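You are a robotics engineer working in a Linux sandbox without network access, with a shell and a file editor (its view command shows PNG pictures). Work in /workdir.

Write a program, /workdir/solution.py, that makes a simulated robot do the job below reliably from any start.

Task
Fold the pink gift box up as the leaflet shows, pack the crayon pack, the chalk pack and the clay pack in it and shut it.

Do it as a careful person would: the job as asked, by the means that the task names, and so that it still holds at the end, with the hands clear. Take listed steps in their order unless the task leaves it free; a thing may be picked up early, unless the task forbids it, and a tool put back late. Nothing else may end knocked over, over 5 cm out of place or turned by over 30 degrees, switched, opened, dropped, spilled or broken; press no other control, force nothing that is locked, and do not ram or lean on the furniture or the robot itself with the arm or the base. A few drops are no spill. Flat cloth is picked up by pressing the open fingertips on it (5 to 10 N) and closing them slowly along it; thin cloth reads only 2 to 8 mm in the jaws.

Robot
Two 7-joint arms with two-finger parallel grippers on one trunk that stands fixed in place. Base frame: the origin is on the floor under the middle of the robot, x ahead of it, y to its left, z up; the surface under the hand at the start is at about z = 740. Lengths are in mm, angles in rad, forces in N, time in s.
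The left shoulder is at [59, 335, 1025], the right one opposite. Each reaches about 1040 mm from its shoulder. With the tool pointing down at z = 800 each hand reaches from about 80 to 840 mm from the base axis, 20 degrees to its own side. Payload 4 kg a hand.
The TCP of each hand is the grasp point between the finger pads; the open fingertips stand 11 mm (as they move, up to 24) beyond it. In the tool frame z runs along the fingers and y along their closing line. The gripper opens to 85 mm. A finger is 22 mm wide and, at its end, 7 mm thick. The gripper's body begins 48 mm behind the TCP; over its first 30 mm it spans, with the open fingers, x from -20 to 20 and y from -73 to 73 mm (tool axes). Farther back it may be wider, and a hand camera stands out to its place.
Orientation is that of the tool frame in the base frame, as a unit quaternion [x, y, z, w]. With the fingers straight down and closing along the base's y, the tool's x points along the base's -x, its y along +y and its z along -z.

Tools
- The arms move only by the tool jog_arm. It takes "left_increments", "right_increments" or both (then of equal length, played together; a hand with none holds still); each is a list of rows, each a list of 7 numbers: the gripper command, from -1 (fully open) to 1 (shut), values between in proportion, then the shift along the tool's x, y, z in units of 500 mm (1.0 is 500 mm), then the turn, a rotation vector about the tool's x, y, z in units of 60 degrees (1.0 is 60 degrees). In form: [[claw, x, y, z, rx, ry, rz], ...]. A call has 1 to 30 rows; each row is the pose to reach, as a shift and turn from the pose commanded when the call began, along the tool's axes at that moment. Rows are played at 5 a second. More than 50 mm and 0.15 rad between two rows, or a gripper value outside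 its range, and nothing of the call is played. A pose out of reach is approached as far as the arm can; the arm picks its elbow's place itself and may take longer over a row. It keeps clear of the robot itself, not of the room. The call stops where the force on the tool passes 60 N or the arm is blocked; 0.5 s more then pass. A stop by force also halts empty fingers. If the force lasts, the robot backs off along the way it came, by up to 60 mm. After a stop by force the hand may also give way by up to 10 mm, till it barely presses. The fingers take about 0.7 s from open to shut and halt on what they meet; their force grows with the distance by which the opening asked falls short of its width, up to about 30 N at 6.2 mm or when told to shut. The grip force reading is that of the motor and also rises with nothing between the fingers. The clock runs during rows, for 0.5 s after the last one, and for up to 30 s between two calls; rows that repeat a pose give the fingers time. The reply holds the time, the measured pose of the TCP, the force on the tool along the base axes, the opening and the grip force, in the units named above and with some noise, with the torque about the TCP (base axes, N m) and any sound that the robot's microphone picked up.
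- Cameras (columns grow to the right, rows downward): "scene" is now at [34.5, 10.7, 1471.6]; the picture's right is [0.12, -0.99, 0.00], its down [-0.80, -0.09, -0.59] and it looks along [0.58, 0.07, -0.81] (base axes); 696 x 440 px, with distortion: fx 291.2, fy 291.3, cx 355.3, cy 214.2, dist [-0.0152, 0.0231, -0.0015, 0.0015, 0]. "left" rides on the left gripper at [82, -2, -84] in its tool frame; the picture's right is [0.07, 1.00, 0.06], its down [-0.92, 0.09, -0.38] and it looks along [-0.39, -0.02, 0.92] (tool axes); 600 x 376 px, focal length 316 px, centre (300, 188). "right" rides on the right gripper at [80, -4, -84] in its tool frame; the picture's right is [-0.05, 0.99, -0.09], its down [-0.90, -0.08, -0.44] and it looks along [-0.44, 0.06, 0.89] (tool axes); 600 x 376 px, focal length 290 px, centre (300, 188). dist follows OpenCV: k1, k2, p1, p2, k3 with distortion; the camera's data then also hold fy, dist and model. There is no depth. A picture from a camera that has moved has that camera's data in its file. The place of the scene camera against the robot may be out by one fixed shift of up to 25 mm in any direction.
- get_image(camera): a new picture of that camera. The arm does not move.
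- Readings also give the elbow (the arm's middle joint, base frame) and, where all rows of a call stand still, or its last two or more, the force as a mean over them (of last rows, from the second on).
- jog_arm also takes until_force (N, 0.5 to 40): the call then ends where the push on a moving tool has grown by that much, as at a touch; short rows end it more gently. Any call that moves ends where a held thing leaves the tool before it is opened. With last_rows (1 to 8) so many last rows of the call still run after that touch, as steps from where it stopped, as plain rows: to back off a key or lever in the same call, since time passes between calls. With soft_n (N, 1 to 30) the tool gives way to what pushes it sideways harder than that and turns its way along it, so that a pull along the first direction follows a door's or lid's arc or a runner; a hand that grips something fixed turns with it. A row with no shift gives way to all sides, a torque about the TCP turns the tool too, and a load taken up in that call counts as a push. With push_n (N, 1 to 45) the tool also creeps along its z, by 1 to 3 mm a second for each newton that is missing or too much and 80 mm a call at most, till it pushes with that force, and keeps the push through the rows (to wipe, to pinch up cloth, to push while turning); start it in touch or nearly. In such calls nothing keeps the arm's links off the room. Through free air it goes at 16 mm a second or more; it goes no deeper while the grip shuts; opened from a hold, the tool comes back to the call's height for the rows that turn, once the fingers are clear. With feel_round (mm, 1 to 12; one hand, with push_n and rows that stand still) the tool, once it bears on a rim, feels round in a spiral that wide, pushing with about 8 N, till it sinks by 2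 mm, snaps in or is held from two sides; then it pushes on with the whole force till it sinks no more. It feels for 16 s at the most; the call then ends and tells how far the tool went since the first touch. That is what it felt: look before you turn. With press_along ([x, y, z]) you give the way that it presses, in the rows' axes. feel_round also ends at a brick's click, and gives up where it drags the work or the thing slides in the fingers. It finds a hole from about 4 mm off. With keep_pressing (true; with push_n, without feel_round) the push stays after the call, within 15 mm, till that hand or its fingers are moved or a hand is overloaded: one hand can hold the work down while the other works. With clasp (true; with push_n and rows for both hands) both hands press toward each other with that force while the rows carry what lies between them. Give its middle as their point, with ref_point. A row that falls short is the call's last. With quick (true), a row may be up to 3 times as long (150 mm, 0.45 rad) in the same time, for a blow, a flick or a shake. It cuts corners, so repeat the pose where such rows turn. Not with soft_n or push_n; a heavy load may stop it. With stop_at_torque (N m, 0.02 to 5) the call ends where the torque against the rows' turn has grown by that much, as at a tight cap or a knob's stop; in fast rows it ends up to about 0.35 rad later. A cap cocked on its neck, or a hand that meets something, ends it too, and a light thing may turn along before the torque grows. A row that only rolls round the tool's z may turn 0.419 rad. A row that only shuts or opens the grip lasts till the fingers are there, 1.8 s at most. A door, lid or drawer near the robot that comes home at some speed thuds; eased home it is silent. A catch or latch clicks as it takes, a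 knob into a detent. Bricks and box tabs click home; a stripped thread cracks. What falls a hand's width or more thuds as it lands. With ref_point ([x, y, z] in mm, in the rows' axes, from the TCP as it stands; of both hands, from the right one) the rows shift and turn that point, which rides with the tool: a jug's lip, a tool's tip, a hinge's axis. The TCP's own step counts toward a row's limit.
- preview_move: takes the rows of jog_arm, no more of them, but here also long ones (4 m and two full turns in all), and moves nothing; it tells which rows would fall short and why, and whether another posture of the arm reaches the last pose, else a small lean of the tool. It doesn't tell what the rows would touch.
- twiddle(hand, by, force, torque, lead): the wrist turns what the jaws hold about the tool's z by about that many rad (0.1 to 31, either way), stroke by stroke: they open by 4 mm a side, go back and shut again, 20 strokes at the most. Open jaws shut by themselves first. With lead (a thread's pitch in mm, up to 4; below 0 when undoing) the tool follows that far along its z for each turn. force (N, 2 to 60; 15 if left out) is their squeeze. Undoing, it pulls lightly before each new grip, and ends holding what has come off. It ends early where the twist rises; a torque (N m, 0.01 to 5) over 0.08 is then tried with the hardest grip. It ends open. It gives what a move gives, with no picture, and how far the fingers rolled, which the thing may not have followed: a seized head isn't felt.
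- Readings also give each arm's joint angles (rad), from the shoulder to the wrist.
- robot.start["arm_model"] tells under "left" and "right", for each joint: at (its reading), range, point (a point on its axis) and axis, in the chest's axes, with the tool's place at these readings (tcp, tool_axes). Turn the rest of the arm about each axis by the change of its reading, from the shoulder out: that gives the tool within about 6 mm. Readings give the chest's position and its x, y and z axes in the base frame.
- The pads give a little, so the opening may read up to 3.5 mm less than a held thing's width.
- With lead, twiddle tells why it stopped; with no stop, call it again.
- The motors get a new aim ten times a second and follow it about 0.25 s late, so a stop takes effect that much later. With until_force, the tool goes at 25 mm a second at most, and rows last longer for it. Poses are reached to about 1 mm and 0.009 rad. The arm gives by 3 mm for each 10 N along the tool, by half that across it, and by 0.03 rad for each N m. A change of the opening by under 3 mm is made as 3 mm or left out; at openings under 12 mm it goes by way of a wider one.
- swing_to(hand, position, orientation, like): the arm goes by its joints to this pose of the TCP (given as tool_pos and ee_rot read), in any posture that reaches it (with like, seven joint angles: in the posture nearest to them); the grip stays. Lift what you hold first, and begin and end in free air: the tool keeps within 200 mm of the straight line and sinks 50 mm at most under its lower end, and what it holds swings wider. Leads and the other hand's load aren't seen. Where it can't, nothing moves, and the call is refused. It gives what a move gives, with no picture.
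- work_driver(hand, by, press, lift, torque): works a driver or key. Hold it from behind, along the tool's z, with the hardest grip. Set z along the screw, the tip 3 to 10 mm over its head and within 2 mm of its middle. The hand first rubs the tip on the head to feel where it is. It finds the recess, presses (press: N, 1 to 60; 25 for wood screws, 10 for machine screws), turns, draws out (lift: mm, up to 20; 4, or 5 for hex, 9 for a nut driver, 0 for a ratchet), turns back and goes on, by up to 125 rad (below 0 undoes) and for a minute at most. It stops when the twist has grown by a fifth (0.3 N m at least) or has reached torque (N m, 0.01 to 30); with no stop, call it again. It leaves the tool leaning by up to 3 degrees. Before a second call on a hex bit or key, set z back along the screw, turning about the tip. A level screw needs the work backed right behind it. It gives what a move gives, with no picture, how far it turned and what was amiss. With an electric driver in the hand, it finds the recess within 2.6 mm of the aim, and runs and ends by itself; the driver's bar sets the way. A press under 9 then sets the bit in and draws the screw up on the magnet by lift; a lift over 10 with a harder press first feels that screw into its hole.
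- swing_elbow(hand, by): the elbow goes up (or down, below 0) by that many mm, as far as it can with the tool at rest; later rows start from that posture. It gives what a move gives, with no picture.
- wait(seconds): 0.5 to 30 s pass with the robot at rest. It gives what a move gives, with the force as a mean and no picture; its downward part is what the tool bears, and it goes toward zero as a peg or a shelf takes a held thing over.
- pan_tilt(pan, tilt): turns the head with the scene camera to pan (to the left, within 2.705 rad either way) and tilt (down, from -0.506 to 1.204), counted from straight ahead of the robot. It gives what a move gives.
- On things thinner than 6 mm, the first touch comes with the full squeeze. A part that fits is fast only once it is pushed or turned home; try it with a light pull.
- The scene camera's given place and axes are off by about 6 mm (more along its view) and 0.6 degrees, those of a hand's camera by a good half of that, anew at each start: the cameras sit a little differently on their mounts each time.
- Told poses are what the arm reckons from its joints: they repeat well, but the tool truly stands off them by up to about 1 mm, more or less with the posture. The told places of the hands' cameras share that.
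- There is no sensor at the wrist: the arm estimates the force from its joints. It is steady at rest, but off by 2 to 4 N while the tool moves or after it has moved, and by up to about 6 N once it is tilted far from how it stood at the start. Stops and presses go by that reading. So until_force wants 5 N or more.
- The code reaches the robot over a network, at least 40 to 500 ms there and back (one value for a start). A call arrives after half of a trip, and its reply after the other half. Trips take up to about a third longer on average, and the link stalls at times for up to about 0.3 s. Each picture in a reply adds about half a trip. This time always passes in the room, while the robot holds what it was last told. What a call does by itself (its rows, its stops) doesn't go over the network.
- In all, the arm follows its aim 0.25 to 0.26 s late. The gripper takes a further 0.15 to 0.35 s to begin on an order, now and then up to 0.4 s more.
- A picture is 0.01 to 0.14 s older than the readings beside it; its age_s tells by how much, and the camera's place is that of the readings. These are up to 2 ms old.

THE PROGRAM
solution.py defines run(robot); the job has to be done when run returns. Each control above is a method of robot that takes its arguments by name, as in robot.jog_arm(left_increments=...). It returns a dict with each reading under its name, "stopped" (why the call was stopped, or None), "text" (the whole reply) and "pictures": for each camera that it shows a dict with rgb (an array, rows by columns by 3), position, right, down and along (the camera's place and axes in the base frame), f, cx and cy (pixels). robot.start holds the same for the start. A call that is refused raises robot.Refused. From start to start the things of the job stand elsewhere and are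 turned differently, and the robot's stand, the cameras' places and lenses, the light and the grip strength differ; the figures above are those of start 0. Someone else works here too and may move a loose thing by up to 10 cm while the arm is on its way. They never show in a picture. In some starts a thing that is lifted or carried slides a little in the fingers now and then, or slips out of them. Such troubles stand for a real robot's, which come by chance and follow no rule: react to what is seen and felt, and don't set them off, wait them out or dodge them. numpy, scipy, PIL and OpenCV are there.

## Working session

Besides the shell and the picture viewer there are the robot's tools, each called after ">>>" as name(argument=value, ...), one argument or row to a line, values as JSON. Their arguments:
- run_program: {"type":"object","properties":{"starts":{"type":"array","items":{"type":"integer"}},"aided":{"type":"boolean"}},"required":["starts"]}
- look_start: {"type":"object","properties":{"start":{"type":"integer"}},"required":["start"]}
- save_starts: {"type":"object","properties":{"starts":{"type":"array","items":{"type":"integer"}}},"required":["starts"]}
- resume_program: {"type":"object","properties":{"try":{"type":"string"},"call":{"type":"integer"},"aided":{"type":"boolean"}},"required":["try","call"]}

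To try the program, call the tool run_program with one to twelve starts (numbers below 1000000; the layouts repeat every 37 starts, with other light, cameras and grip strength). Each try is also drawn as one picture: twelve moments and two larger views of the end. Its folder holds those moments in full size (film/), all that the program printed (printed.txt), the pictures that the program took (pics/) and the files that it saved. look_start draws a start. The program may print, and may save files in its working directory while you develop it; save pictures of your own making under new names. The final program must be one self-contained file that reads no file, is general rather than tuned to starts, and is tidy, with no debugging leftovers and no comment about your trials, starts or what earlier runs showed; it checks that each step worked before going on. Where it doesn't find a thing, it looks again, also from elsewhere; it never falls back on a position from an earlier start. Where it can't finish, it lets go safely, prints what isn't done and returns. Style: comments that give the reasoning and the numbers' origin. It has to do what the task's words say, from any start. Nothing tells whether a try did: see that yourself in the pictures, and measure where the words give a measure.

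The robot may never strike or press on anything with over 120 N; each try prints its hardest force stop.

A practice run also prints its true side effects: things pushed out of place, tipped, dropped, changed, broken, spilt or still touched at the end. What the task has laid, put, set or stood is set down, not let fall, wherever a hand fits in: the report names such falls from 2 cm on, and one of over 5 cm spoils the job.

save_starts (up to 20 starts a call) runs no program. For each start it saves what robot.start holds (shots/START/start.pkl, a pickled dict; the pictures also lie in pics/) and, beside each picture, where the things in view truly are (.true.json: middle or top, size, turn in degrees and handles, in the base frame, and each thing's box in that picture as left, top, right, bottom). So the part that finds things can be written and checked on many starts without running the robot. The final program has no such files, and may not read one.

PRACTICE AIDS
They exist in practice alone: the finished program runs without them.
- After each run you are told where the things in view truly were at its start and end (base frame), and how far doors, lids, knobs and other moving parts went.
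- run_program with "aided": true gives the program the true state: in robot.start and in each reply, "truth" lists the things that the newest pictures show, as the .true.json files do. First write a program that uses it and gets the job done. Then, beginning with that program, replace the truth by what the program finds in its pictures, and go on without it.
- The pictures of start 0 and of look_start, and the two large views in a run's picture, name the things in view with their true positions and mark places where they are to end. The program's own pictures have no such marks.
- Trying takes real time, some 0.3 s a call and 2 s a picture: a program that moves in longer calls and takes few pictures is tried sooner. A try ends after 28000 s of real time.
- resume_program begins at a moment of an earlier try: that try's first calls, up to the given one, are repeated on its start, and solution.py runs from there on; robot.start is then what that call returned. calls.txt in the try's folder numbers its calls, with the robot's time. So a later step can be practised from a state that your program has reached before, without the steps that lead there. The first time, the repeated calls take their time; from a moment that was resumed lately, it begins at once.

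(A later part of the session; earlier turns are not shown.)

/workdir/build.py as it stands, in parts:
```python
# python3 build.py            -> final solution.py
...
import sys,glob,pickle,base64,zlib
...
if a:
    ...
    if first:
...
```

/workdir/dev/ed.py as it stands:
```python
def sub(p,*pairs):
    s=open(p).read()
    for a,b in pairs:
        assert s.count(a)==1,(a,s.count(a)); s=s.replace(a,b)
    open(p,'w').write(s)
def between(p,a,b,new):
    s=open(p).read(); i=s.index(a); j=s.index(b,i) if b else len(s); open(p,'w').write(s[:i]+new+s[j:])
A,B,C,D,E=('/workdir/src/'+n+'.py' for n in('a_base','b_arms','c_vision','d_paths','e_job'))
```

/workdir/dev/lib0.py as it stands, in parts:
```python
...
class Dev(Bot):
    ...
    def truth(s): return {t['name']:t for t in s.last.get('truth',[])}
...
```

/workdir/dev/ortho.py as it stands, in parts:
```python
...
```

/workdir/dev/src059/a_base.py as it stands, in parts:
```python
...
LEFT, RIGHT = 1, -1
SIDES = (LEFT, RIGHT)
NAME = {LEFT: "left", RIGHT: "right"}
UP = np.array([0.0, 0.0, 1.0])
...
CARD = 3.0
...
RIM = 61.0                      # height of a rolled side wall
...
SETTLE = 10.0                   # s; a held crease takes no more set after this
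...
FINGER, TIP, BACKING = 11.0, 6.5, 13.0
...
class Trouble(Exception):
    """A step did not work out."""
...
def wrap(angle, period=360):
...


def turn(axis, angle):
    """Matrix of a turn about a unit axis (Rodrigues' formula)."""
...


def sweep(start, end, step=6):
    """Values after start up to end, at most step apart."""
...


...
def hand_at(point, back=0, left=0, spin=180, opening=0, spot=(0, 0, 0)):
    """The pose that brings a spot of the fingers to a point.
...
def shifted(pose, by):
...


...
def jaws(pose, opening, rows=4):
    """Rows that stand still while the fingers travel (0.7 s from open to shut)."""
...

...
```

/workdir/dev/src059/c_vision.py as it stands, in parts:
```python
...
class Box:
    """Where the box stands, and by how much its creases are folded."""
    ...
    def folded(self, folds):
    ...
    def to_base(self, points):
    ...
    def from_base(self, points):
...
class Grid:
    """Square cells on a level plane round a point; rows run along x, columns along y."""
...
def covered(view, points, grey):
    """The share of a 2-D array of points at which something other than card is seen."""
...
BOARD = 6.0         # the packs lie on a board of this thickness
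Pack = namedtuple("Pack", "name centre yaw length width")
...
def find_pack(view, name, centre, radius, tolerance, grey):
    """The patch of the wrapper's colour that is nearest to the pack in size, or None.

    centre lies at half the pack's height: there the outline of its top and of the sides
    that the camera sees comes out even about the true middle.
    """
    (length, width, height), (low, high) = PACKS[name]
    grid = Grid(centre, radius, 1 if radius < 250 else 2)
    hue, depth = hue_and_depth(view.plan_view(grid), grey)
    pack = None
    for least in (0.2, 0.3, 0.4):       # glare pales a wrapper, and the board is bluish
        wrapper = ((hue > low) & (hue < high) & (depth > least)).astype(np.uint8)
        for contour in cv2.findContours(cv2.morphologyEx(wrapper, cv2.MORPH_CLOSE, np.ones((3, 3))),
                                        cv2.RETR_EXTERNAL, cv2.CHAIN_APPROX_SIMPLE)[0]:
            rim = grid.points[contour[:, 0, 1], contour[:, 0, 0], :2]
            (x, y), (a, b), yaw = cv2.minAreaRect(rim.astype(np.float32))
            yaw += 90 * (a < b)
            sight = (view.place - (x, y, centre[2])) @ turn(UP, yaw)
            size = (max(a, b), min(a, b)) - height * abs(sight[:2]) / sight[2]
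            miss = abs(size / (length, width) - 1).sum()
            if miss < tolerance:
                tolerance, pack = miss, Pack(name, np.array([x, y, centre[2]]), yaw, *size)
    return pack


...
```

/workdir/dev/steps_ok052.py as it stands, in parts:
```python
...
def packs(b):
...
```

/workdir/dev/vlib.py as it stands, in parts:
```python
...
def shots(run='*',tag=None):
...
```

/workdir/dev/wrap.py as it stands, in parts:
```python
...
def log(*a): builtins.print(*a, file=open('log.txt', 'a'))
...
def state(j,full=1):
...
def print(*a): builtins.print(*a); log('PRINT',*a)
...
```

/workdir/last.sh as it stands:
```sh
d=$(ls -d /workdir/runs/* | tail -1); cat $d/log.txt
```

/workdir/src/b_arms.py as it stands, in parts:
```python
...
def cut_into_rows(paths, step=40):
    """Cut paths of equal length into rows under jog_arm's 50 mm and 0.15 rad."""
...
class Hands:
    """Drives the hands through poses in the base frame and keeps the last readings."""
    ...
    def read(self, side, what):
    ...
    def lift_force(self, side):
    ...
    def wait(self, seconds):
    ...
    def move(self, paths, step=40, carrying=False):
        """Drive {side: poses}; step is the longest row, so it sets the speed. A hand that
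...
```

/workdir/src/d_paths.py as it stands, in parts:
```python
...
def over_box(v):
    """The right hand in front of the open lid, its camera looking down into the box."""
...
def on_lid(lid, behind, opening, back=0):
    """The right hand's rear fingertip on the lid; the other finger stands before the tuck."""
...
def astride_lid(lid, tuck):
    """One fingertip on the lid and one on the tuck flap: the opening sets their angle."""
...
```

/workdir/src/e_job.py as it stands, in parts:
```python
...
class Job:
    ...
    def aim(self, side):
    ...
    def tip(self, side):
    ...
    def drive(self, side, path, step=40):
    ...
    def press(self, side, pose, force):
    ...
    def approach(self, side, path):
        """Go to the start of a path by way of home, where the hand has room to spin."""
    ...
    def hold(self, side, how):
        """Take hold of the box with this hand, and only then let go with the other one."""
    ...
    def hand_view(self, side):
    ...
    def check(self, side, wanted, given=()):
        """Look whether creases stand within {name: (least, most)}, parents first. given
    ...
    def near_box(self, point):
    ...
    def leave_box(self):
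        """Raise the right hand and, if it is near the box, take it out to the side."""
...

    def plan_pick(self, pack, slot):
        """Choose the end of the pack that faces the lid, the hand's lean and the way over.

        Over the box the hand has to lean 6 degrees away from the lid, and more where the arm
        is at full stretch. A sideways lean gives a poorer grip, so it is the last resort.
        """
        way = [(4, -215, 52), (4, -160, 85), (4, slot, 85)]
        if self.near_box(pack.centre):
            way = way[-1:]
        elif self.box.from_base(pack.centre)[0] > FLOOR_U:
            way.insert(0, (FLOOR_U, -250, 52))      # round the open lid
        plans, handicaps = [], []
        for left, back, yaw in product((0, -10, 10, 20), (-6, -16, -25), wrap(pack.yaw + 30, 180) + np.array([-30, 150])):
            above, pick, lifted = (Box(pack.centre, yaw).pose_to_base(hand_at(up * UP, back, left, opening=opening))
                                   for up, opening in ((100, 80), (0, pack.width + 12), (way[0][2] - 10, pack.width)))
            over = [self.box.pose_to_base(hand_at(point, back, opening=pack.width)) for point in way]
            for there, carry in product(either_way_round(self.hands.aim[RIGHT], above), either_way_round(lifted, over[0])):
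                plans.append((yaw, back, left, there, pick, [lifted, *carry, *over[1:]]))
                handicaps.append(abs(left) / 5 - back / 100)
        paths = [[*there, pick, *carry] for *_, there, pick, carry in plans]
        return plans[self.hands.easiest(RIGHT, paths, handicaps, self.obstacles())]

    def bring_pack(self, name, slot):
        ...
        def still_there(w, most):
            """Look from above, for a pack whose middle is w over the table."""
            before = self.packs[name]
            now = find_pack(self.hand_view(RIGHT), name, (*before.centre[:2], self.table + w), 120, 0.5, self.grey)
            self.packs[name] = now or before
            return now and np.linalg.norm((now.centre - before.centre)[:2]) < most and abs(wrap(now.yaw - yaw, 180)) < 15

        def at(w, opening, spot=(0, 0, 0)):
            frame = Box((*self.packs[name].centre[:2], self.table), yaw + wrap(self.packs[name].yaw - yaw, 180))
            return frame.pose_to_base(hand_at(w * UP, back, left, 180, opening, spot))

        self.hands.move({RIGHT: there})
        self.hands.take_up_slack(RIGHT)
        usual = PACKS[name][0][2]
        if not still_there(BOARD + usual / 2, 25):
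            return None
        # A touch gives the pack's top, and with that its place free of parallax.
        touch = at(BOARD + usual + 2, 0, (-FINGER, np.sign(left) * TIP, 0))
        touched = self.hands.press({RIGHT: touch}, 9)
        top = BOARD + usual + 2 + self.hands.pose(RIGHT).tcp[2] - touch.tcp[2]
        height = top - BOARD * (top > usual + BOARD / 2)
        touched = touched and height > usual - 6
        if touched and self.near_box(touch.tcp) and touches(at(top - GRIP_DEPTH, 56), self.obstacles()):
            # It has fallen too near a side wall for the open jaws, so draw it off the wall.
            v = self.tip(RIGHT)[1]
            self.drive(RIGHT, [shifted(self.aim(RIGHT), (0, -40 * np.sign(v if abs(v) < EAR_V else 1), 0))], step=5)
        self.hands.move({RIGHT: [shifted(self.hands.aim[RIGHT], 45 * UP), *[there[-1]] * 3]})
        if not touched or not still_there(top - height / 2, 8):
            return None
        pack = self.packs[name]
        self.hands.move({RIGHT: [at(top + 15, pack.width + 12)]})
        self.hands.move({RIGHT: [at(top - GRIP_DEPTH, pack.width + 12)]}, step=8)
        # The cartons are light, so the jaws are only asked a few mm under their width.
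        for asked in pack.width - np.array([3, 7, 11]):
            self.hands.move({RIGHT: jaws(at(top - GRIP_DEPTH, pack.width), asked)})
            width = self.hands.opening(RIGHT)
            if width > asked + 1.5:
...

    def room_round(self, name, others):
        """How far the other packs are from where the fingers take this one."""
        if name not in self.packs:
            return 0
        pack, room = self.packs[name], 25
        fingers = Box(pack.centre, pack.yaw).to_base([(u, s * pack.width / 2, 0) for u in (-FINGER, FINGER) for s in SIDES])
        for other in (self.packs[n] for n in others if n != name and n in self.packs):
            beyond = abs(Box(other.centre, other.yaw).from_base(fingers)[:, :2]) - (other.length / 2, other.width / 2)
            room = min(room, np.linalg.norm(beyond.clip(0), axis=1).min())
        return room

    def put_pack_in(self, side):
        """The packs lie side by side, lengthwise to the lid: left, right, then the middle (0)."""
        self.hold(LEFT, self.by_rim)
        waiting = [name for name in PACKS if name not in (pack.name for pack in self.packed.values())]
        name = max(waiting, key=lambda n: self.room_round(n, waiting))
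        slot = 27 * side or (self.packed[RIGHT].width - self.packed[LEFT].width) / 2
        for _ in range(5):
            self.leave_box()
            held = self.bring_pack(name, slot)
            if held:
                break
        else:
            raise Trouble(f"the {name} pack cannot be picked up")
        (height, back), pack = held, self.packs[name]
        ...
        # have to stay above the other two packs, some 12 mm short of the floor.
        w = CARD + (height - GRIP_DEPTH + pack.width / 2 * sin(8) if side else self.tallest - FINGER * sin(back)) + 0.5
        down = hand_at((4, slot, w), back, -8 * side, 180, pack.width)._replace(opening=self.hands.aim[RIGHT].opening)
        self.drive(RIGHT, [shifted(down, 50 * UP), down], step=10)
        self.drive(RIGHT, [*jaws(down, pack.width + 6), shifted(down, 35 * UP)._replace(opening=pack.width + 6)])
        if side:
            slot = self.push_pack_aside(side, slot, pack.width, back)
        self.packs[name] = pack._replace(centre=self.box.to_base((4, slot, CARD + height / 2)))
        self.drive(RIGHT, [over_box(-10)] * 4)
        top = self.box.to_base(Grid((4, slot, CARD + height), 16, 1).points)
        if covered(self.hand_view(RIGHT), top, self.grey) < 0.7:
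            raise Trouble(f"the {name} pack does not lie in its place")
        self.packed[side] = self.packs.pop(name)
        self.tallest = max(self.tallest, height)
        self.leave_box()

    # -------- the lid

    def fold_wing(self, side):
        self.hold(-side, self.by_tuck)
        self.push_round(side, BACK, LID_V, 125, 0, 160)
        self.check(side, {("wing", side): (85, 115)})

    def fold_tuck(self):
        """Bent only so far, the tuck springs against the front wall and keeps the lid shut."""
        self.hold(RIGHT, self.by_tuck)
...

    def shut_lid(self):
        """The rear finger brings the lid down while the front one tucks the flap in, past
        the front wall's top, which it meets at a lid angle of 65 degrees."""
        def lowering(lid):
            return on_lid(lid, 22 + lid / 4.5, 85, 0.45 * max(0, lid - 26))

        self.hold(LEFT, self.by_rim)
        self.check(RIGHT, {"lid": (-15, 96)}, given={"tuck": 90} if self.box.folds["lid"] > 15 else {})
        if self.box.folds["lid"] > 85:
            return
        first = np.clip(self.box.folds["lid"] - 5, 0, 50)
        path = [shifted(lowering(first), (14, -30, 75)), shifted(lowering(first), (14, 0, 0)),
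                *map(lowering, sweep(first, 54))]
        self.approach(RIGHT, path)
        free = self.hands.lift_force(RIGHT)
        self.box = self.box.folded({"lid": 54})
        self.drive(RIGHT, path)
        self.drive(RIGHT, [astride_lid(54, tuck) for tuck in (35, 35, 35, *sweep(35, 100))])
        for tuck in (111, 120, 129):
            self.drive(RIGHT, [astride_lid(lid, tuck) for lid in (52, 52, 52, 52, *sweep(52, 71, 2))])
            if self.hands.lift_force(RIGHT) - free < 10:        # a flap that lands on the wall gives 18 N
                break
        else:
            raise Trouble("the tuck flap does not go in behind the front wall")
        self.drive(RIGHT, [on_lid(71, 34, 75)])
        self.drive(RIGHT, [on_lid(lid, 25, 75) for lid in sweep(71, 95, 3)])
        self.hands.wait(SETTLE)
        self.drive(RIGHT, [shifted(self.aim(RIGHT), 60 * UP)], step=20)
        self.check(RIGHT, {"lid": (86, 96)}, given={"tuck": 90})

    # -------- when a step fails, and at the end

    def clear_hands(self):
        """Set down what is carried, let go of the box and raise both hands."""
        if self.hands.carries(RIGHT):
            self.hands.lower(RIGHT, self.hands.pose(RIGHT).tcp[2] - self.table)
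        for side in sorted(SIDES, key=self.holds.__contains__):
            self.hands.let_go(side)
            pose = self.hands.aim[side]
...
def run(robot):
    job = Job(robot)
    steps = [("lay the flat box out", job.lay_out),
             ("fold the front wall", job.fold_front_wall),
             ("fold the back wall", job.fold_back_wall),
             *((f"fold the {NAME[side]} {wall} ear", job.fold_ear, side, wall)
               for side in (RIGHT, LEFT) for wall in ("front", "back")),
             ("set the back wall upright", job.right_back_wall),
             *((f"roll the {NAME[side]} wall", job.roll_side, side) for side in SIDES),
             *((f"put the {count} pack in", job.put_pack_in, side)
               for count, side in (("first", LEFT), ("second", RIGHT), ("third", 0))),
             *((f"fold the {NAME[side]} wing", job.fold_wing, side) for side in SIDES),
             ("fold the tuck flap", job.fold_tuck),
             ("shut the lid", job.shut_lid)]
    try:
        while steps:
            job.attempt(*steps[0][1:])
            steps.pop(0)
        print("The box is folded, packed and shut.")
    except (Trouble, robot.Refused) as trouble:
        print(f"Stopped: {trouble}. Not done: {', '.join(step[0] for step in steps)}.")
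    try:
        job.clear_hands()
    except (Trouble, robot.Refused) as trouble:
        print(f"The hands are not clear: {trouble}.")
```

```bash
cd /workdir && cat > /tmp/e3.py <<'EOF'
exec(open('/workdir/dev/ed.py').read())
sub(C,("""            size = (max(a, b), min(a, b)) - height * abs(sight[:2]) / sight[2]
            miss = abs(size / (length, width) - 1).sum()
            if miss < tolerance:
                tolerance, pack = miss, Pack(name, np.array([x, y, centre[2]]), yaw, *size)
""","""            for across, up, doubt in ((width, height, 0), (height, width, 0.15)):       # flat, or on its side
                size = (max(a, b), min(a, b)) - up * abs(sight[:2]) / sight[2]
                miss = doubt + (abs(size - (length, across)) / (length, width)).sum()
                if miss < tolerance:
                    tolerance, pack = miss, Pack(name, np.array([x, y, centre[2]]), yaw, *size)
"""))
between(E,"    def room_round(","    def put_pack_in(",'''    def draw_pack_in(self, side, edge, back):
        """Slide a side pack under the fingertips up to the middle one's edge. A wing that
        leans inward would land on a pack that lies near the wall."""
        pack = self.packed[side]
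        _, v, w = self.box.from_base(pack.centre)
        self.drive(RIGHT, jaws(hand_at((0, v - side * 12, 75), back, -10 * side), 0, 5))
        self.press(RIGHT, hand_at((0, v - side * 12, 2 * w - CARD), back, -10 * side, spot=(-FINGER, -side * TIP, 0)), 7)
        there = shifted(self.aim(RIGHT), (0, edge + side * pack.width / 2 - v, 0))
        self.drive(RIGHT, [there] * 3, step=3)
        self.drive(RIGHT, [shifted(there, 50 * UP)])

''')
sub(E,("""    def plan_pick(self""",'''    def room_beside(self, name):
        """How far the other loose packs are from where the fingers take this one, to its
        left and to its right."""
        room = np.full(2, 60.0)
        if name not in self.packs:
            return 0 * room
        pack = self.packs[name]
        fingers = Box(pack.centre, pack.yaw).to_base([[(u, s * pack.width / 2, 0) for u in (-FINGER, 0, FINGER)]
                                                      for s in SIDES])
        for other in self.packs.values():
            if other.name != name:
                inside = Box(other.centre, other.yaw).from_base(fingers)[..., :2]
                beyond = (abs(inside) - (other.length / 2, other.width / 2)).clip(0)
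                room = np.minimum(room, np.linalg.norm(beyond, axis=-1).min(1))
        return room

    def plan_pick(self'''),
("""        name = max(waiting, key=lambda n: self.room_round(n, waiting))
""","""        name = max(waiting, key=lambda n: min(*self.room_beside(n), 25) + max(self.room_beside(n)) / 5)
"""),
("""            before = self.packs[name]
            now = find_pack(self.hand_view(RIGHT), name, (*before.centre[:2], self.table + w), 120, 0.5, self.grey)
            self.packs[name] = now or before
            return now and np.linalg.norm((now.centre - before.centre)[:2]) < most and abs(wrap(now.yaw - yaw, 180)) < 15
""","""            view, before = self.hand_view(RIGHT), self.packs[name].centre[:2]
            seen = {n: find_pack(view, n, (*before, self.table + w), 140, 0.5, self.grey) for n in self.packs}
            self.packs.update({n: pack for n, pack in seen.items() if pack})
            now = seen[name]
            return now and np.linalg.norm(now.centre[:2] - before) < most and abs(wrap(now.yaw - yaw, 180)) < 15
"""),
("""        # A touch gives the pack's top, and with that its place free of parallax.
""","""        room, across = self.room_beside(name), turn(UP, self.packs[name].yaw)[:, 1]
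        if self.packs[name].width < 31:
            # It stands on its side. Push it over, above the height of those that lie flat.
            way, high = across * (1 if room[0] > room[1] else -1), at(BOARD + 28, 0)
            self.hands.move({RIGHT: [shifted(high, ahead * way + up * UP) for ahead, up in (
                (-40, 60), (-40, 0), (10, 0), (10, 60))]}, step=8)
            return None
        # A touch gives the pack's top, and with that its place free of parallax.
"""),
("""        self.hands.move({RIGHT: [shifted(self.hands.aim[RIGHT], 45 * UP), *[there[-1]] * 3]})
        if not touched or not still_there(top - height / 2, 8):
""","""        elif touched and min(room) < BACKING + 9:
            # A finger would come down on its neighbour, so draw it away from that.
            most = BACKING + 16 - min(room)
            away = across * np.clip((room[0] - room[1]) / 2, -most, most)
            self.hands.move({RIGHT: [shifted(self.hands.aim[RIGHT], away)] * 3}, step=4)
            self.packs[name] = self.packs[name]._replace(centre=self.packs[name].centre + away)
        self.hands.move({RIGHT: [shifted(self.hands.aim[RIGHT], 45 * UP), *[there[-1]] * 3]})
        if not touched or not still_there(top - height / 2, 8):
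"""),
("""        self.tallest = max(self.tallest, height)
        self.leave_box()
""","""        self.tallest = max(self.tallest, height)
        if side:
            self.leave_box()
"""))
between(E,"    def draw_pack_in(","    def put_pack_in(","")
sub(E,("""    # -------- the lid
""",'''    def draw_packs_together(self):
        """Slide the side packs under the fingertips up to the middle one, since a wing that
        leans inward would land on a pack that lies near the wall."""
        self.hold(LEFT, self.by_rim)
        if not self.near_box(self.hands.aim[RIGHT].tcp):
            self.approach(RIGHT, [over_box(-190), over_box(-10)])
            self.drive(RIGHT, [over_box(-10)])
        middle = self.box.from_base(self.packed[0].centre)[1]
        for side in SIDES:
            _, v, w = self.box.from_base(self.packed[side].centre)
            touch = hand_at((0, v - side * 12, 2 * w - CARD), -6, -10 * side, spot=(-FINGER, -side * TIP, 0))
            self.drive(RIGHT, [shifted(touch, 55 * UP)] * 4)
            self.press(RIGHT, touch, 7)
            goal = middle + side * (self.packed[0].width + self.packed[side].width) / 2
            self.drive(RIGHT, [shifted(self.aim(RIGHT), (0, goal - v, 0))] * 3, step=3)
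            self.drive(RIGHT, [shifted(self.aim(RIGHT), 55 * UP)])
            self.packed[side] = self.packed[side]._replace(centre=self.box.to_base((4, goal, w)))
        self.check_packs(self.packed.values())
        self.leave_box()

    # -------- the lid
'''),
("""        self.drive(RIGHT, [over_box(-10)] * 4)
        top = self.box.to_base(Grid((4, slot, CARD + height), 16, 1).points)
        if covered(self.hand_view(RIGHT), top, self.grey) < 0.7:
            raise Trouble(f"the {name} pack does not lie in its place")
""","""        self.check_packs([self.packs[name]])
"""),
("""    def put_pack_in(self""",'''    def check_packs(self, packs):
        self.drive(RIGHT, [over_box(-10)] * 4)
        view = self.hand_view(RIGHT)
        for pack in packs:
            u, v, w = self.box.from_base(pack.centre)
            if covered(view, self.box.to_base(Grid((u, v, 2 * w - CARD), 16, 1).points), self.grey) < 0.7:
                raise Trouble(f"the {pack.name} pack does not lie in its place")

    def put_pack_in(self'''),
("""             *((f"fold the {NAME[side]} wing\"""","""             ("draw the packs together", job.draw_packs_together),
             *((f"fold the {NAME[side]} wing\""""))
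between(E,"    def shut_lid(","    # -------- when a step fails",'''    def lower_lid(self):
        """The rear finger brings the lid down while the front one tucks the flap in, past
        the front wall's top, which it meets at a lid angle of 65 degrees."""
        def lowering(lid):
            return on_lid(lid, 22 + lid / 4.5, 85, 0.45 * max(0, lid - 26))

        first = np.clip(self.box.folds["lid"] - 5, 0, 50)
        path = [shifted(lowering(first), (14, -30, 75)), shifted(lowering(first), (14, 0, 0)),
                *map(lowering, sweep(first, 54))]
        self.approach(RIGHT, path)
        free = self.hands.lift_force(RIGHT)
        self.box = self.box.folded({"lid": 54})
        self.drive(RIGHT, path)
        self.drive(RIGHT, [astride_lid(54, tuck) for tuck in (35, 35, 35, *sweep(35, 100))])
        for tuck in (111, 120, 129):
            self.drive(RIGHT, [astride_lid(lid, tuck) for lid in (52, 52, 52, 52, *sweep(52, 71, 2))])
            if self.hands.lift_force(RIGHT) - free < 10:        # a flap that lands on the wall gives 18 N
                return
        raise Trouble("the tuck flap does not go in behind the front wall")

    def shut_lid(self):
        self.hold(LEFT, self.by_rim)
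        if self.box.folds["lid"] > 15:
            self.check(RIGHT, {"lid": (-15, 96)}, given={"tuck": 90})
        self.lower_lid()
        self.drive(RIGHT, [on_lid(71, 34, 75)])
        self.drive(RIGHT, [on_lid(lid, 25, 75) for lid in sweep(71, 95, 3)])
        self.hands.wait(SETTLE)
        if self.tip(RIGHT)[2] > RIM + 4:
            raise Trouble("the lid does not go down")
        self.drive(RIGHT, [shifted(self.aim(RIGHT), 60 * UP)], step=20)
        self.check(RIGHT, {"lid": (86, 96)}, given={"tuck": 90})

''')
EOF
python3 /tmp/e3.py; export OMP_NUM_THREADS=1 OPENBLAS_NUM_THREADS=1; cat > /tmp/t.py <<'EOF'
exec(open('/workdir/dev/vlib.py').read())
bad=0;n=0;E=[]
for run in ('057','059','061'):
  for s in shots(run,'still_there look_for_pack'):
    if not s.side: continue
    grey=s.state['grey'][1]; P={k:Pack(*v) for k,v in s.state['packs'][1].items()}
    tcp=np.array(s.last['right_tool_pos']); tgt=min(P,key=lambda k:np.linalg.norm((P[k].centre-tcp)[:2]))
    for k in (P if 'still_there' in s.tag else [tgt]):
        t=s.truth.get(k+' pack')
        if not t: continue
        p=find_pack(s.view,k,(*P[tgt].centre[:2],s.table+16),140 if 'still_there' in s.tag else 200,.5,grey); n+=1
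        if p is None:
            if k==tgt: print(s.name,k,'MISSED',t['tilt'])
            continue
        e=np.linalg.norm(p.centre[:2]-t['centre'][:2]); E.append(e)
        if e>6 or (p.width<31)!=(t['tilt']>45): print(s.name,k,k==tgt,round(e,1),round(p.length),round(p.width),t['tilt'],'dist',round(np.linalg.norm(p.centre[:2]-P[tgt].centre[:2])))
print(n,np.percentile(E,[50,90,99]))
EOF
python3 /tmp/t.py | tail -40
```

```text
057_62:290 crayon MISSED 0
057_62:309 crayon MISSED 0
057_62:317 crayon MISSED 0
057_62:325 crayon MISSED 0
057_62:333 crayon MISSED 0
059_3:165 chalk False 6.5 77 38 0 dist 81
059_3:170 chalk False 6.6 77 39 0 dist 82
059_86:144 chalk False 6.7 83 42 0 dist 108
059_86:149 chalk False 6.5 84 41 0 dist 113
059_86:166 chalk False 18.5 87 11 0 dist 81
061_18:145 chalk False 26.6 68 31 0 dist 83
061_18:151 chalk False 27.5 59 25 0 dist 82
061_7:147 clay False 15.5 84 36 0 dist 64
061_7:161 clay False 6.6 74 33 0 dist 87
061_7:167 clay False 6.8 75 33 0 dist 88
061_8:151 chalk False 6.5 70 38 0 dist 144
061_8:156 chalk False 7.3 68 38 0 dist 144
061_8:193 chalk True 7.6 79 23 90 dist 14
061_8:195 chalk True 10.6 82 24 90 dist 5
061_8:198 chalk True 7.9 80 21 90 dist 3
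061_8:205 chalk True 8.0 80 21 90 dist 7
061_8:212 chalk True 8.0 81 21 90 dist 4
061_8:219 chalk True 7.8 81 21 90 dist 7
061_8:237 chalk True 8.1 80 21 90 dist 6
061_8:244 chalk True 8.0 80 21 90 dist 5
061_8:251 chalk True 7.7 80 21 90 dist 5
061_8:258 chalk True 8.0 80 21 90 dist 7
061_8:276 chalk True 8.1 80 21 90 dist 7
061_8:283 chalk True 7.8 81 21 90 dist 5
061_8:290 chalk True 7.7 81 21 90 dist 5
061_8:297 chalk True 8.1 80 20 90 dist 7
061_8:315 chalk True 8.2 80 21 90 dist 7
061_8:322 chalk True 7.8 80 21 90 dist 5
061_8:329 chalk True 7.5 80 21 90 dist 5
061_8:336 chalk True 8.3 81 21 90 dist 7
061_99:192 chalk False 16.5 55 38 0 dist 106
061_99:209 crayon True 6.0 84 51 0 dist 4
061_99:209 chalk False 14.4 60 39 0 dist 99
061_99:216 chalk False 13.7 61 39 0 dist 101
369 [ 2.66502874  6.56136825 16.34595508]
```

```bash
cd /workdir && cat > /tmp/e4.py <<'EOF'
exec(open('/workdir/dev/ed.py').read())
sub(E,("""        if side:
            self.leave_box()
""",""),
("""        if not self.near_box(self.hands.aim[RIGHT].tcp):
            self.approach(RIGHT, [over_box(-190), over_box(-10)])
            self.drive(RIGHT, [over_box(-10)])
""",""),
("""            seen = {n: find_pack(view, n, (*before, self.table + w), 140, 0.5, self.grey) for n in self.packs}
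""","""            seen = {n: find_pack(view, n, (*before, self.table + w), 140, 0.5 if n == name else 0.25, self.grey)
                    for n in self.packs}        # the others count only if they are in full view
"""))
EOF
python3 /tmp/e4.py; python3 build.py dev 11 13 061_start8
```

```text
resume 061_start8 call 168
```

>>> resume_program(
  try="061_start8",
  call=168,
  aided=true,
)

```text
start 8: the program ran to its end; ended at 520 s after 57 calls; force stops 0; side effects: gift box left side is still touched; gift box left roll is still touched; picture: runs/062_start8/film.png
truly, at the start (base frame, mm): pink gift box middle [344.0, 165.0, 737.0], turned -70.0 degrees; crayon pack middle [439.0, -135.0, 750.0], turned 145.0 degrees; pink gift box inside top [348.0, 166.0, 738.0], turned -70.0 degrees; chalk pack middle [389.0, -171.0, 752.0], turned 141.0 degrees; clay pack middle [520.0, -111.0, 752.0], turned 124.0 degrees; gift board middle [452.0, -143.0, 738.0], turned 112.0 degrees; pink gift box lid middle [503.0, 222.0, 737.0], turned to -0.0 degrees (shut 90.0, open 0.0); pink gift box left lid wing middle [470.0, 319.0, 737.0], turned to 0.0 degrees (shut 90.0, open 0.0); pink gift box back wall middle [424.0, 194.0, 737.0], turned to -0.0 degrees (shut 90.0, open 0.0); pink gift box left back ear middle [385.0, 301.0, 737.0], turned to 0.0 degrees (shut 90.0, open 0.0); pink gift box tuck flap middle [579.0, 249.0, 737.0], turned to -0.0 degrees (shut 90.0, open 0.0); pink gift box right lid wing middle [539.0, 125.0, 737.0], turned to 0.0 degrees (shut 90.0, open 0.0); pink gift box right inner wall middle [406.0, -11.0, 737.0], turned to 0.0 degrees (shut 90.0, open 0.0); pink gift box left outer wall middle [303.0, 280.0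, 737.0], turned to -0.0 degrees (shut 90.0, open 0.0); pink gift box right back ear middle [462.0, 85.0, 737.0], turned to 0.0 degrees (shut 90.0, open 0.0); box leaflet middle [795.0, -131.0, 868.0], turned -97.0 degrees
truly, at the end (base frame, mm): pink gift box middle [473.0, 213.0, 737.0], turned -93.0 degrees; crayon pack middle [475.0, 172.0, 747.0], turned 176.0 degrees; pink gift box inside top [477.0, 213.0, 738.0], turned -93.0 degrees; chalk pack middle [476.0, 215.0, 748.0], turned 176.0 degrees; clay pack middle [476.0, 259.0, 748.0], turned 178.0 degrees; pink gift box left wall top middle [478.0, 303.0, 795.0], turned to 92.8 degrees (shut 90.0, open 0.0); pink gift box left outer wall middle [478.0, 307.0, 766.0], turned to 89.6 degrees (shut 90.0, open 0.0); pink gift box left inner wall middle [478.0, 299.0, 766.0], turned to 86.5 degrees (shut 90.0, open 0.0); pink gift box left back ear middle [510.0, 302.0, 765.0], turned to 89.5 degrees (shut 90.0, open 0.0); pink gift box left lid wing middle [535.0, 313.0, 851.0], turned to 1.4 degrees (shut 90.0, open 0.0); pink gift box front wall middle [417.0, 216.0, 765.0], turned to 89.5 degrees (shut 90.0, open 0.0); pink gift box right lid wing middle [525.0, 107.0, 851.0], turned to 1.3 degrees (shut 90.0, open 0.0); pink gift box lid middle [530.0, 210.0, 850.0], turned to 0.7 degrees (shut 90.0, open 0.0); pink gift box back wall middle [530.0, 210.0, 766.0], turned to 89.5 degrees (shut 90.0, open 0.0); pink gift box right wall top middle [469.0, 123.0, 795.0], turned to 91.3 degrees (shut 90.0, open 0.0); pink gift box right outer wall middle [469.0, 120.0, 766.0], turned to 89.5 degrees (shut 90.0, open 0.0)
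truly, parts that move: pink gift box lid turns from 90 (shut) to 0 (open) degrees: -0 at the start, -0 to 1.4 on the way, 0.7 at the end; pink gift box left lid wing turns from 90 (shut) to 0 (open) degrees: 0 at the start, 0 to 1.5 on the way, 1.4 at the end; pink gift box back wall turns from 90 (shut) to 0 (open) degrees: -0 at the start, -0 to 148.1 on the way, 89.5 at the end; pink gift box left back ear turns from 90 (shut) to 0 (open) degrees: 0 at the start, -27.8 to 155.1 on the way, 89.5 at the end; pink gift box tuck flap turns from 90 (shut) to 0 (open) degrees: -0 at the start, -0 to -0 on the way, -0 at the end; pink gift box right lid wing turns from 90 (shut) to 0 (open) degrees: 0 at the start, 0 to 1.5 on the way, 1.3 at the end; pink gift box right inner wall turns from 90 (shut) to 0 (open) degrees: 0 at the start, 0 to 109.3 on the way, 88 at the end; pink gift box left outer wall turns from 90 (shut) to 0 (open) degrees: -0 at the start, -0 to 90.6 on the way, 89.6 at the end
```

```bash
cd /workdir; sh last.sh | cut -c1-150 | grep -v get_image; python3 build.py dev 12 12 061_start8
```

```text
== 11 put_pack_in -1 call 168
169 442s put_pack_in589/leave_box441 box0,-2,1 y0 t0 LT=93 lfe=90 LO=90 LI=86 lbe=90 F=89 B=89 RT=91 |l -21,98,57 F-1,2,16 w36.0 |r 0,-231,111 w85.2 
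170 444s look_for_pa452/swing |r -15,-354,172 w85.2 
  PLAN crayon [ -16. -352.   22.] [-34.  -6.   0.] 47.6
172 446s put_pack_in590/bring_pack520 |r -17,-351,122 w80.4 
174 448s bring_pack534/press |r -4,-358,39 w0.0 
175 449s bring_pack534/press |r -3,-358,26 w0.0 
176 450s bring_pack534/press |r -3,-358,26 F-1,0,6 w0.0 
177 452s put_pack_in590/bring_pack546 cray-9,-343,16y-28t0 |r 4,-348,26 F-1,-1,6 w0.0 
178 454s put_pack_in590/bring_pack548 |r -17,-352,123 w80.4 
180 455s put_pack_in590/bring_pack552 |r -7,-344,40 w61.6 
181 457s put_pack_in590/bring_pack553 |r -7,-344,14 w61.6 
182 458s put_pack_in590/bring_pack556 |r -7,-343,13 w46.4 
183 460s put_pack_in590/bring_pack556 |r -7,-343,13 w46.0 
184 463s put_pack_in590/bring_pack560 RI=88 cray2,-28,87y-0t0 |r 5,-27,84 w46.0 
185 465s put_pack_in600 RO=90 rbe=90 cray2,-27,17y-1t8 |r 5,-27,13 w46.0 
186 467s put_pack_in601 cray2,-28,13y-1t0 |r 4,-27,49 w52.4 
187 469s put_pack_in603/push_pack_a569 |r 5,12,45 w0.0 
188 472s put_pack_in603/push_pack_a570 cray3,-52,13y-1t0 |r 6,-12,41 w0.0 
189 474s put_pack_in605/check_packs575 |r 0,-10,109 w85.2 
== 12 put_pack_in 0 call 190
191 476s put_pack_in589/leave_box441 |r 0,-230,112 w85.2 
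192 478s look_for_pa452/swing |r -62,-392,166 w85.2 
  PLAN chalk [ -63. -392.   15.] [-39.  -6.   0.] 41.0
194 480s put_pack_in590/bring_pack520 |r -63,-392,116 w80.4 
196 482s bring_pack534/press |r -53,-397,44 w0.0 
197 483s bring_pack534/press |r -54,-397,28 w0.0 
198 484s bring_pack534/press |r -53,-397,28 w0.0 
199 485s bring_pack534/press |r -53,-397,28 F0,1,6 w0.0 
200 486s put_pack_in590/bring_pack548 |r -63,-392,116 w80.8 
202 488s put_pack_in590/bring_pack552 |r -63,-392,43 w54.8 
203 489s put_pack_in590/bring_pack553 |r -62,-392,17 w54.8 
204 491s put_pack_in590/bring_pack556 |r -62,-391,16 w39.6 
205 492s put_pack_in590/bring_pack556 |r -62,-391,16 w39.6 
206 496s put_pack_in590/bring_pack560 chal3,0,85y-0t0 |r 5,1,84 w39.6 
207 498s put_pack_in600 chal3,1,26y-0t0 |r 4,1,24 w39.6 
208 500s put_pack_in601 chal3,0,14y-0t0 |r 5,2,61 w46.0 
209 501s put_pack_in605/check_packs575 |r 0,-10,109 w84.8 
== 13 draw_packs_together call 210
211 503s draw_packs_617 |r 11,48,81 w0.0 
212 504s press |r 11,48,37 w0.0 
213 505s press |r 12,48,26 w0.0 
214 506s press |r 12,48,26 w0.0 
215 508s draw_packs_620 clay1,44,14y2t0 |r 12,40,26 F-1,4,3 w0.0 
216 509s draw_packs_621 |r 11,37,77 w0.0 
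217 510s draw_packs_617 |r 11,-47,78 w0.0 
218 511s press rfe=90 |r 11,-47,35 w0.0 
219 513s press |r 11,-46,23 w0.0 
220 514s press |r 11,-46,23 F0,-1,5 w0.0 
221 515s draw_packs_620 cray4,-43,13y-1t0 |r 13,-37,23 F0,-1,5 w0.0 
222 516s draw_packs_621 |r 11,-35,74 w0.0 
223 518s draw_packs_623/check_packs575 |r 0,-10,110 w85.2 
225 520s draw_packs_624/leave_box441 |r 0,-231,111 w85.2 
END
resume 061_start8 call 190
```

>>> resume_program(
  try="061_start8",
  call=190,
  aided=true,
)

```text
start 8: the program ran to its end; ended at 512 s after 26 calls; force stops 0; side effects: gift box left side is still touched; gift box left roll is still touched; picture: runs/063_start8/film.png
truly, at the start (base frame, mm): pink gift box middle [344.0, 165.0, 737.0], turned -70.0 degrees; crayon pack middle [439.0, -135.0, 750.0], turned 145.0 degrees; pink gift box inside top [348.0, 166.0, 738.0], turned -70.0 degrees; chalk pack middle [389.0, -171.0, 752.0], turned 141.0 degrees; clay pack middle [520.0, -111.0, 752.0], turned 124.0 degrees; gift board middle [452.0, -143.0, 738.0], turned 112.0 degrees; pink gift box lid middle [503.0, 222.0, 737.0], turned to -0.0 degrees (shut 90.0, open 0.0); pink gift box left lid wing middle [470.0, 319.0, 737.0], turned to 0.0 degrees (shut 90.0, open 0.0); pink gift box back wall middle [424.0, 194.0, 737.0], turned to -0.0 degrees (shut 90.0, open 0.0); pink gift box left back ear middle [385.0, 301.0, 737.0], turned to 0.0 degrees (shut 90.0, open 0.0); pink gift box tuck flap middle [579.0, 249.0, 737.0], turned to -0.0 degrees (shut 90.0, open 0.0); pink gift box right lid wing middle [539.0, 125.0, 737.0], turned to 0.0 degrees (shut 90.0, open 0.0); pink gift box right inner wall middle [406.0, -11.0, 737.0],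 turned to 0.0 degrees (shut 90.0, open 0.0); pink gift box left outer wall middle [303.0, 280.0, 737.0], turned to -0.0 degrees (shut 90.0, open 0.0); pink gift box right back ear middle [462.0, 85.0, 737.0], turned to 0.0 degrees (shut 90.0, open 0.0); box leaflet middle [795.0, -131.0, 868.0], turned -97.0 degrees
truly, at the end (base frame, mm): pink gift box middle [473.0, 213.0, 737.0], turned -93.0 degrees; crayon pack middle [471.0, 164.0, 747.0], turned 176.0 degrees; pink gift box inside top [477.0, 213.0, 738.0], turned -93.0 degrees; chalk pack middle [475.0, 216.0, 748.0], turned 177.0 degrees; clay pack middle [477.0, 266.0, 748.0], turned 178.0 degrees; pink gift box left wall top middle [478.0, 303.0, 795.0], turned to 92.8 degrees (shut 90.0, open 0.0); pink gift box left front ear middle [446.0, 305.0, 765.0], turned to 89.6 degrees (shut 90.0, open 0.0); pink gift box left outer wall middle [478.0, 307.0, 766.0], turned to 89.6 degrees (shut 90.0, open 0.0); pink gift box left inner wall middle [478.0, 299.0, 766.0], turned to 86.5 degrees (shut 90.0, open 0.0); pink gift box lid middle [530.0, 210.0, 850.0], turned to 0.7 degrees (shut 90.0, open 0.0); pink gift box left lid wing middle [535.0, 313.0, 851.0], turned to 1.4 degrees (shut 90.0, open 0.0); pink gift box tuck flap middle [530.0, 210.0, 930.0], turned to -0.0 degrees (shut 90.0, open 0.0); pink gift box right wall top middle [469.0, 123.0, 795.0], turned to 91.3 degrees (shut 90.0, open 0.0); pink gift box front wall middle [417.0, 216.0, 765.0], turned to 89.5 degrees (shut 90.0, open 0.0); pink gift box back wall middle [530.0, 210.0, 766.0], turned to 89.5 degrees (shut 90.0, open 0.0); pink gift box right lid wing middle [524.0, 107.0, 851.0], turned to 1.3 degrees (shut 90.0, open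 0.0)
truly, parts that move: pink gift box lid turns from 90 (shut) to 0 (open) degrees: -0 at the start, -0 to 0.7 on the way, 0.7 at the end; pink gift box left lid wing turns from 90 (shut) to 0 (open) degrees: 0 at the start, 0 to 1.4 on the way, 1.4 at the end; pink gift box back wall turns from 90 (shut) to 0 (open) degrees: -0 at the start, -0 to 89.5 on the way, 89.5 at the end; pink gift box left back ear turns from 90 (shut) to 0 (open) degrees: 0 at the start, 0 to 0 on the way, 0 at the end; pink gift box tuck flap turns from 90 (shut) to 0 (open) degrees: -0 at the start, -0 to -0 on the way, -0 at the end; pink gift box right lid wing turns from 90 (shut) to 0 (open) degrees: 0 at the start, 0 to 1.4 on the way, 1.3 at the end; pink gift box right inner wall turns from 90 (shut) to 0 (open) degrees: 0 at the start, 0 to 88 on the way, 88 at the end; pink gift box left outer wall turns from 90 (shut) to 0 (open) degrees: -0 at the start, -0 to 89.7 on the way, 89.6 at the end
```

```bash
cd /workdir; sh last.sh | cut -c1-150 | grep -v get_image
```

```text
== 12 put_pack_in 0 call 190
191 477s put_pack_in589/leave_box441 box0,-2,1 y0 t0 LT=93 lfe=90 LO=90 LI=86 F=90 B=89 RT=91 RO=90 |l -21,99,57 F-1,2,17 w36.0 |r 0,-230,111 w85.2 
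192 479s look_for_pa452/swing |r -63,-392,173 w85.2 
  PLAN chalk [ -53. -381.   22.] [-43.  -6.   0.] 23.5
194 481s put_pack_in590/bring_pack520 |r -53,-381,122 w80.4 
196 487s put_pack_in590/bring_pack529 chal-37,-354,18y-40t180 |r -43,-376,95 w0.0 
197 488s put_pack_in589/leave_box441 |r -42,-376,110 w0.0 
198 490s look_for_pa452/swing |r -49,-383,168 w85.2 
  PLAN chalk [ -35. -355.   17.] [-43.  -6.   0.] 42.2
200 491s put_pack_in590/bring_pack520 |r -36,-355,118 w80.4 
202 493s bring_pack534/press |r -26,-363,44 w0.0 
203 494s bring_pack534/press |r -27,-363,28 w0.0 
204 495s bring_pack534/press |r -26,-362,28 w0.0 
205 496s bring_pack534/press |r -26,-362,28 F0,0,6 w0.0 
206 498s put_pack_in590/bring_pack548 |r -35,-355,118 w80.4 
208 499s put_pack_in590/bring_pack552 |r -35,-356,43 w54.8 
209 500s put_pack_in590/bring_pack553 |r -35,-356,16 w54.8 
210 502s put_pack_in590/bring_pack556 |r -35,-356,17 w39.6 
211 503s put_pack_in590/bring_pack556 |r -35,-356,17 w39.6 
212 507s put_pack_in590/bring_pack560 chal2,1,84y-0t180 |r 5,1,83 w39.6 
213 509s put_pack_in600 rfe=90 chal2,0,25y-0t180 |r 4,1,24 w39.6 
214 511s put_pack_in601 chal2,1,14y-0t180 |r 5,1,62 w46.0 
215 512s put_pack_in605/check_packs575 |r 1,-10,110 w84.8 
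END
```

```bash
cd /workdir; for d in runs/057* runs/059* runs/061*; do echo -n "${d: -7}: "; grep -E "bring_pack[0-9]+ .*(clay|cray|chal)[-0-9]" $d/log.txt | grep -oE "(clay|cray|chal)[-0-9,]+y-?[0-9]+t[0-9]+|stopped in row [0-9]+" | tr '\n' ' '; echo; done | grep -E "y-?[0-9]+t" | cut -c1-200
```

```text
start37: clay0,27,87y-0t0 cray1,-28,85y-0t0 chal-0,-0,85y-0t0 
start49: clay-0,26,87y1t0 cray0,-28,89y-0t0 chal2,3,86y-0t0 
start53: cray0,27,87y1t0 chal2,-27,86y-0t0 clay2,-2,88y-0t0 
start57: clay1,28,88y0t0 cray2,-26,89y0t0 chal234,-280,17y26t0 chal-2,1,87y-0t0 
start62: clay54,-250,56y0t0 clay1,27,88y0t0 cray278,-410,15y-52t0 cray281,-408,15y-52t0 chal187,-425,17y80t0 cray175,-335,14y-29t6 stopped in row 8 cray-2,-27,87y-1t6 cray-9,-39,13y-4t1 clay-1,63,13y-
_start3: clay-0,27,89y-0t0 cray0,-26,89y-0t0 chal-0,3,87y-0t0 
_start4: clay4,26,89y-0t0 cray3,-28,88y1t0 chal1,4,88y-0t0 
_start5: clay1,27,88y-0t0 cray1,-26,88y-0t0 chal2,2,86y-0t0 
start86: clay1,27,86y0t0 cray0,-27,87y0t0 chal1,5,86y0t0 
start89: clay4,26,87y0t0 cray1,-27,87y0t0 chal2,0,85y0t0 
start93: chal132,-210,16y-87t0 stopped in row 5 chal0,27,81y0t2 cray106,-345,26y-12t28 clay139,-295,16y-10t0 cray104,-351,16y-12t0 clay-0,-28,82y0t0 cray-1,1,87y0t1 
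start97: cray2,27,88y0t0 chal-1,-27,86y0t0 clay1,-5,86y-1t0 
start10: clay1,27,87y1t1 cray53,-377,16y57t0 cray-0,-27,88y-0t0 chal1,4,86y-0t0 
start11: clay2,27,86y-0t0 chal2,-26,86y-0t0 cray46,-236,14y5t8 stopped in row 9 cray1,1,88y-0t8 
start13: clay3,26,88y0t0 cray2,-27,89y-1t0 chal0,1,86y0t0 
start18: clay1,27,86y0t0 cray2,-27,88y0t0 chal131,-289,16y34t0 stopped in row 5 chal130,-291,16y32t0 stopped in row 5 chal1,3,86y0t0 
start21: clay1,27,82y0t2 chal-0,-28,86y0t0 cray0,0,87y0t0 
start22: clay2,26,87y0t0 cray3,-28,90y-1t0 chal2,3,86y0t0 
start24: clay0,26,88y-1t0 cray2,-29,88y-1t0 chal-1,0,87y-1t0 
_start6: cray0,28,86y-0t1 chal-1,-26,84y1t0 clay2,-3,87y-0t0 
_start7: cray2,26,90y1t0 clay1,-27,87y-0t0 chal0,-2,86y-0t0 
_start8: clay2,26,85y-0t0 chal-59,-381,29y-38t73 chal-58,-378,27y-41t89 cray1,-27,86y-0t0 
_start9: cray0,27,90y-0t0 chal1,-28,87y1t0 clay2,-4,89y-0t0 
start99: clay109,-411,16y-4t0 stopped in row 5 clay53,-251,54y-0t1 clay1,26,81y-0t2 cray298,-367,15y-48t0 chal199,-379,17y82t0 cray292,-359,15y-46t0 stopped in row 4 chal204,-375,17y82t0 cray-5,-29,83
```

```bash
cd /workdir && cat > dev/mkdrop.sh <<'EOF'
cat > /workdir/dev/drop.py <<EOT

DROPS=$1
_move=Hands.move
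def _m(s,paths,step=40,carrying=False):
    j=s.robot.job
    if carrying and not j.near_box(s.aim[RIGHT].tcp) or carrying and j.box.from_base(s.aim[RIGHT].tcp)[1]<-95:
        L=DROPS.get(s.robot.i)
        if L:
            v=L.pop(0); rows=cut_into_rows([[s.aim[RIGHT],*paths[RIGHT]]],1)[0]
            k=max(i for i,p in enumerate(rows) if j.box.from_base(p.tcp)[1]<=v or i==60)
            _move(s,{RIGHT:rows[k%25:k+1:25]+jaws(rows[k],rows[k].opening+14)+jaws(rows[k],rows[k].opening)}); log('DROPPED',v); return
    _move(s,paths,step,carrying)
Hands.move=_m
EOT
python3 build.py dev 11 13 061_start8 drop.py
EOF
cat > packs.sh <<'EOF'
sh last.sh | grep -E "==|PLAN|DROP|PRINT|Error|SHORT|stopped|thud|(clay|cray|chal)[-0-9]|F[-0-9,]*[0-9][0-9][, ].*" | sed -e 's/put_pack_in[0-9]*\///; s/ [A-Za-z]*=[-0-9]*//g; s/|l [-0-9,]* F[-0-9,]* w3[0-9.]*//' | cut -c1-130
EOF
sh dev/mkdrop.sh "{11:[-110,-78],12:[-55]}"
```

```text
resume 061_start8 call 168
```

>>> resume_program(
  try="061_start8",
  call=168,
  aided=true,
)

```text
start 8: the program ran to its end; ended at 638 s after 140 calls; force stops 0; side effects: gift box left side is still touched; gift box left roll is still touched; crayon pack was dropped, not set down; crayon pack was let fall 8 cm into its place; picture: runs/064_start8/film.png
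truly, at the start (base frame, mm): pink gift box middle [344.0, 165.0, 737.0], turned -70.0 degrees; crayon pack middle [439.0, -135.0, 750.0], turned 145.0 degrees; pink gift box inside top [348.0, 166.0, 738.0], turned -70.0 degrees; chalk pack middle [389.0, -171.0, 752.0], turned 141.0 degrees; clay pack middle [520.0, -111.0, 752.0], turned 124.0 degrees; gift board middle [452.0, -143.0, 738.0], turned 112.0 degrees; pink gift box lid middle [503.0, 222.0, 737.0], turned to -0.0 degrees (shut 90.0, open 0.0); pink gift box left lid wing middle [470.0, 319.0, 737.0], turned to 0.0 degrees (shut 90.0, open 0.0); pink gift box back wall middle [424.0, 194.0, 737.0], turned to -0.0 degrees (shut 90.0, open 0.0); pink gift box left back ear middle [385.0, 301.0, 737.0], turned to 0.0 degrees (shut 90.0, open 0.0); pink gift box tuck flap middle [579.0, 249.0, 737.0], turned to -0.0 degrees (shut 90.0, open 0.0); pink gift box right lid wing middle [539.0, 125.0, 737.0], turned to 0.0 degrees (shut 90.0, open 0.0); pink gift box right inner wall middle [406.0, -11.0, 737.0], turned to 0.0 degrees (shut 90.0, open 0.0); pink gift box left outer wall middle [303.0, 280.0, 737.0], turned to -0.0 degrees (shut 90.0, open 0.0); pink gift box right back ear middle [462.0, 85.0, 737.0], turned to 0.0 degrees (shut 90.0, open 0.0); box leaflet middle [795.0, -131.0, 868.0], turned -97.0 degrees
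truly, at the end (base frame, mm): pink gift box middle [474.0, 213.0, 737.0], turned -93.0 degrees; crayon pack middle [472.0, 173.0, 747.0], turned 178.0 degrees; pink gift box inside top [478.0, 213.0, 738.0], turned -93.0 degrees; chalk pack middle [469.0, 218.0, 748.0], turned 177.0 degrees; clay pack middle [478.0, 271.0, 748.0], turned 179.0 degrees; pink gift box left wall top middle [478.0, 302.0, 795.0], turned to 92.7 degrees (shut 90.0, open 0.0); pink gift box left outer wall middle [479.0, 306.0, 766.0], turned to 90.4 degrees (shut 90.0, open 0.0); pink gift box left inner wall middle [478.0, 299.0, 766.0], turned to 86.6 degrees (shut 90.0, open 0.0); pink gift box left lid wing middle [538.0, 313.0, 851.0], turned to 1.3 degrees (shut 90.0, open 0.0); pink gift box front wall middle [417.0, 216.0, 765.0], turned to 89.5 degrees (shut 90.0, open 0.0); pink gift box right lid wing middle [527.0, 107.0, 851.0], turned to 1.3 degrees (shut 90.0, open 0.0); pink gift box lid middle [533.0, 210.0, 850.0], turned to -1.4 degrees (shut 90.0, open 0.0); pink gift box back wall middle [531.0, 210.0, 766.0], turned to 89.4 degrees (shut 90.0, open 0.0); pink gift box right wall top middle [469.0, 123.0, 795.0], turned to 90.3 degrees (shut 90.0, open 0.0); pink gift box right outer wall middle [469.0, 119.0, 766.0], turned to 89.5 degrees (shut 90.0, open 0.0); pink gift box right inner wall middle [469.0, 127.0, 766.0], turned to 89.0 degrees (shut 90.0, open 0.0)
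truly, parts that move: pink gift box lid turns from 90 (shut) to 0 (open) degrees: -0 at the start, -3.8 to 0.7 on the way, -1.4 at the end; pink gift box left lid wing turns from 90 (shut) to 0 (open) degrees: 0 at the start, 0 to 1.4 on the way, 1.3 at the end; pink gift box back wall turns from 90 (shut) to 0 (open) degrees: -0 at the start, -0 to 89.5 on the way, 89.4 at the end; pink gift box left back ear turns from 90 (shut) to 0 (open) degrees: 0 at the start, 0 to 89.6 on the way, 89.6 at the end; pink gift box tuck flap turns from 90 (shut) to 0 (open) degrees: -0 at the start, -0 to -0 on the way, -0 at the end; pink gift box right lid wing turns from 90 (shut) to 0 (open) degrees: 0 at the start, 0 to 1.4 on the way, 1.3 at the end; pink gift box right inner wall turns from 90 (shut) to 0 (open) degrees: 0 at the start, 0 to 89 on the way, 89 at the end; pink gift box left outer wall turns from 90 (shut) to 0 (open) degrees: -0 at the start, -0 to 90.4 on the way, 90.4 at the end
```

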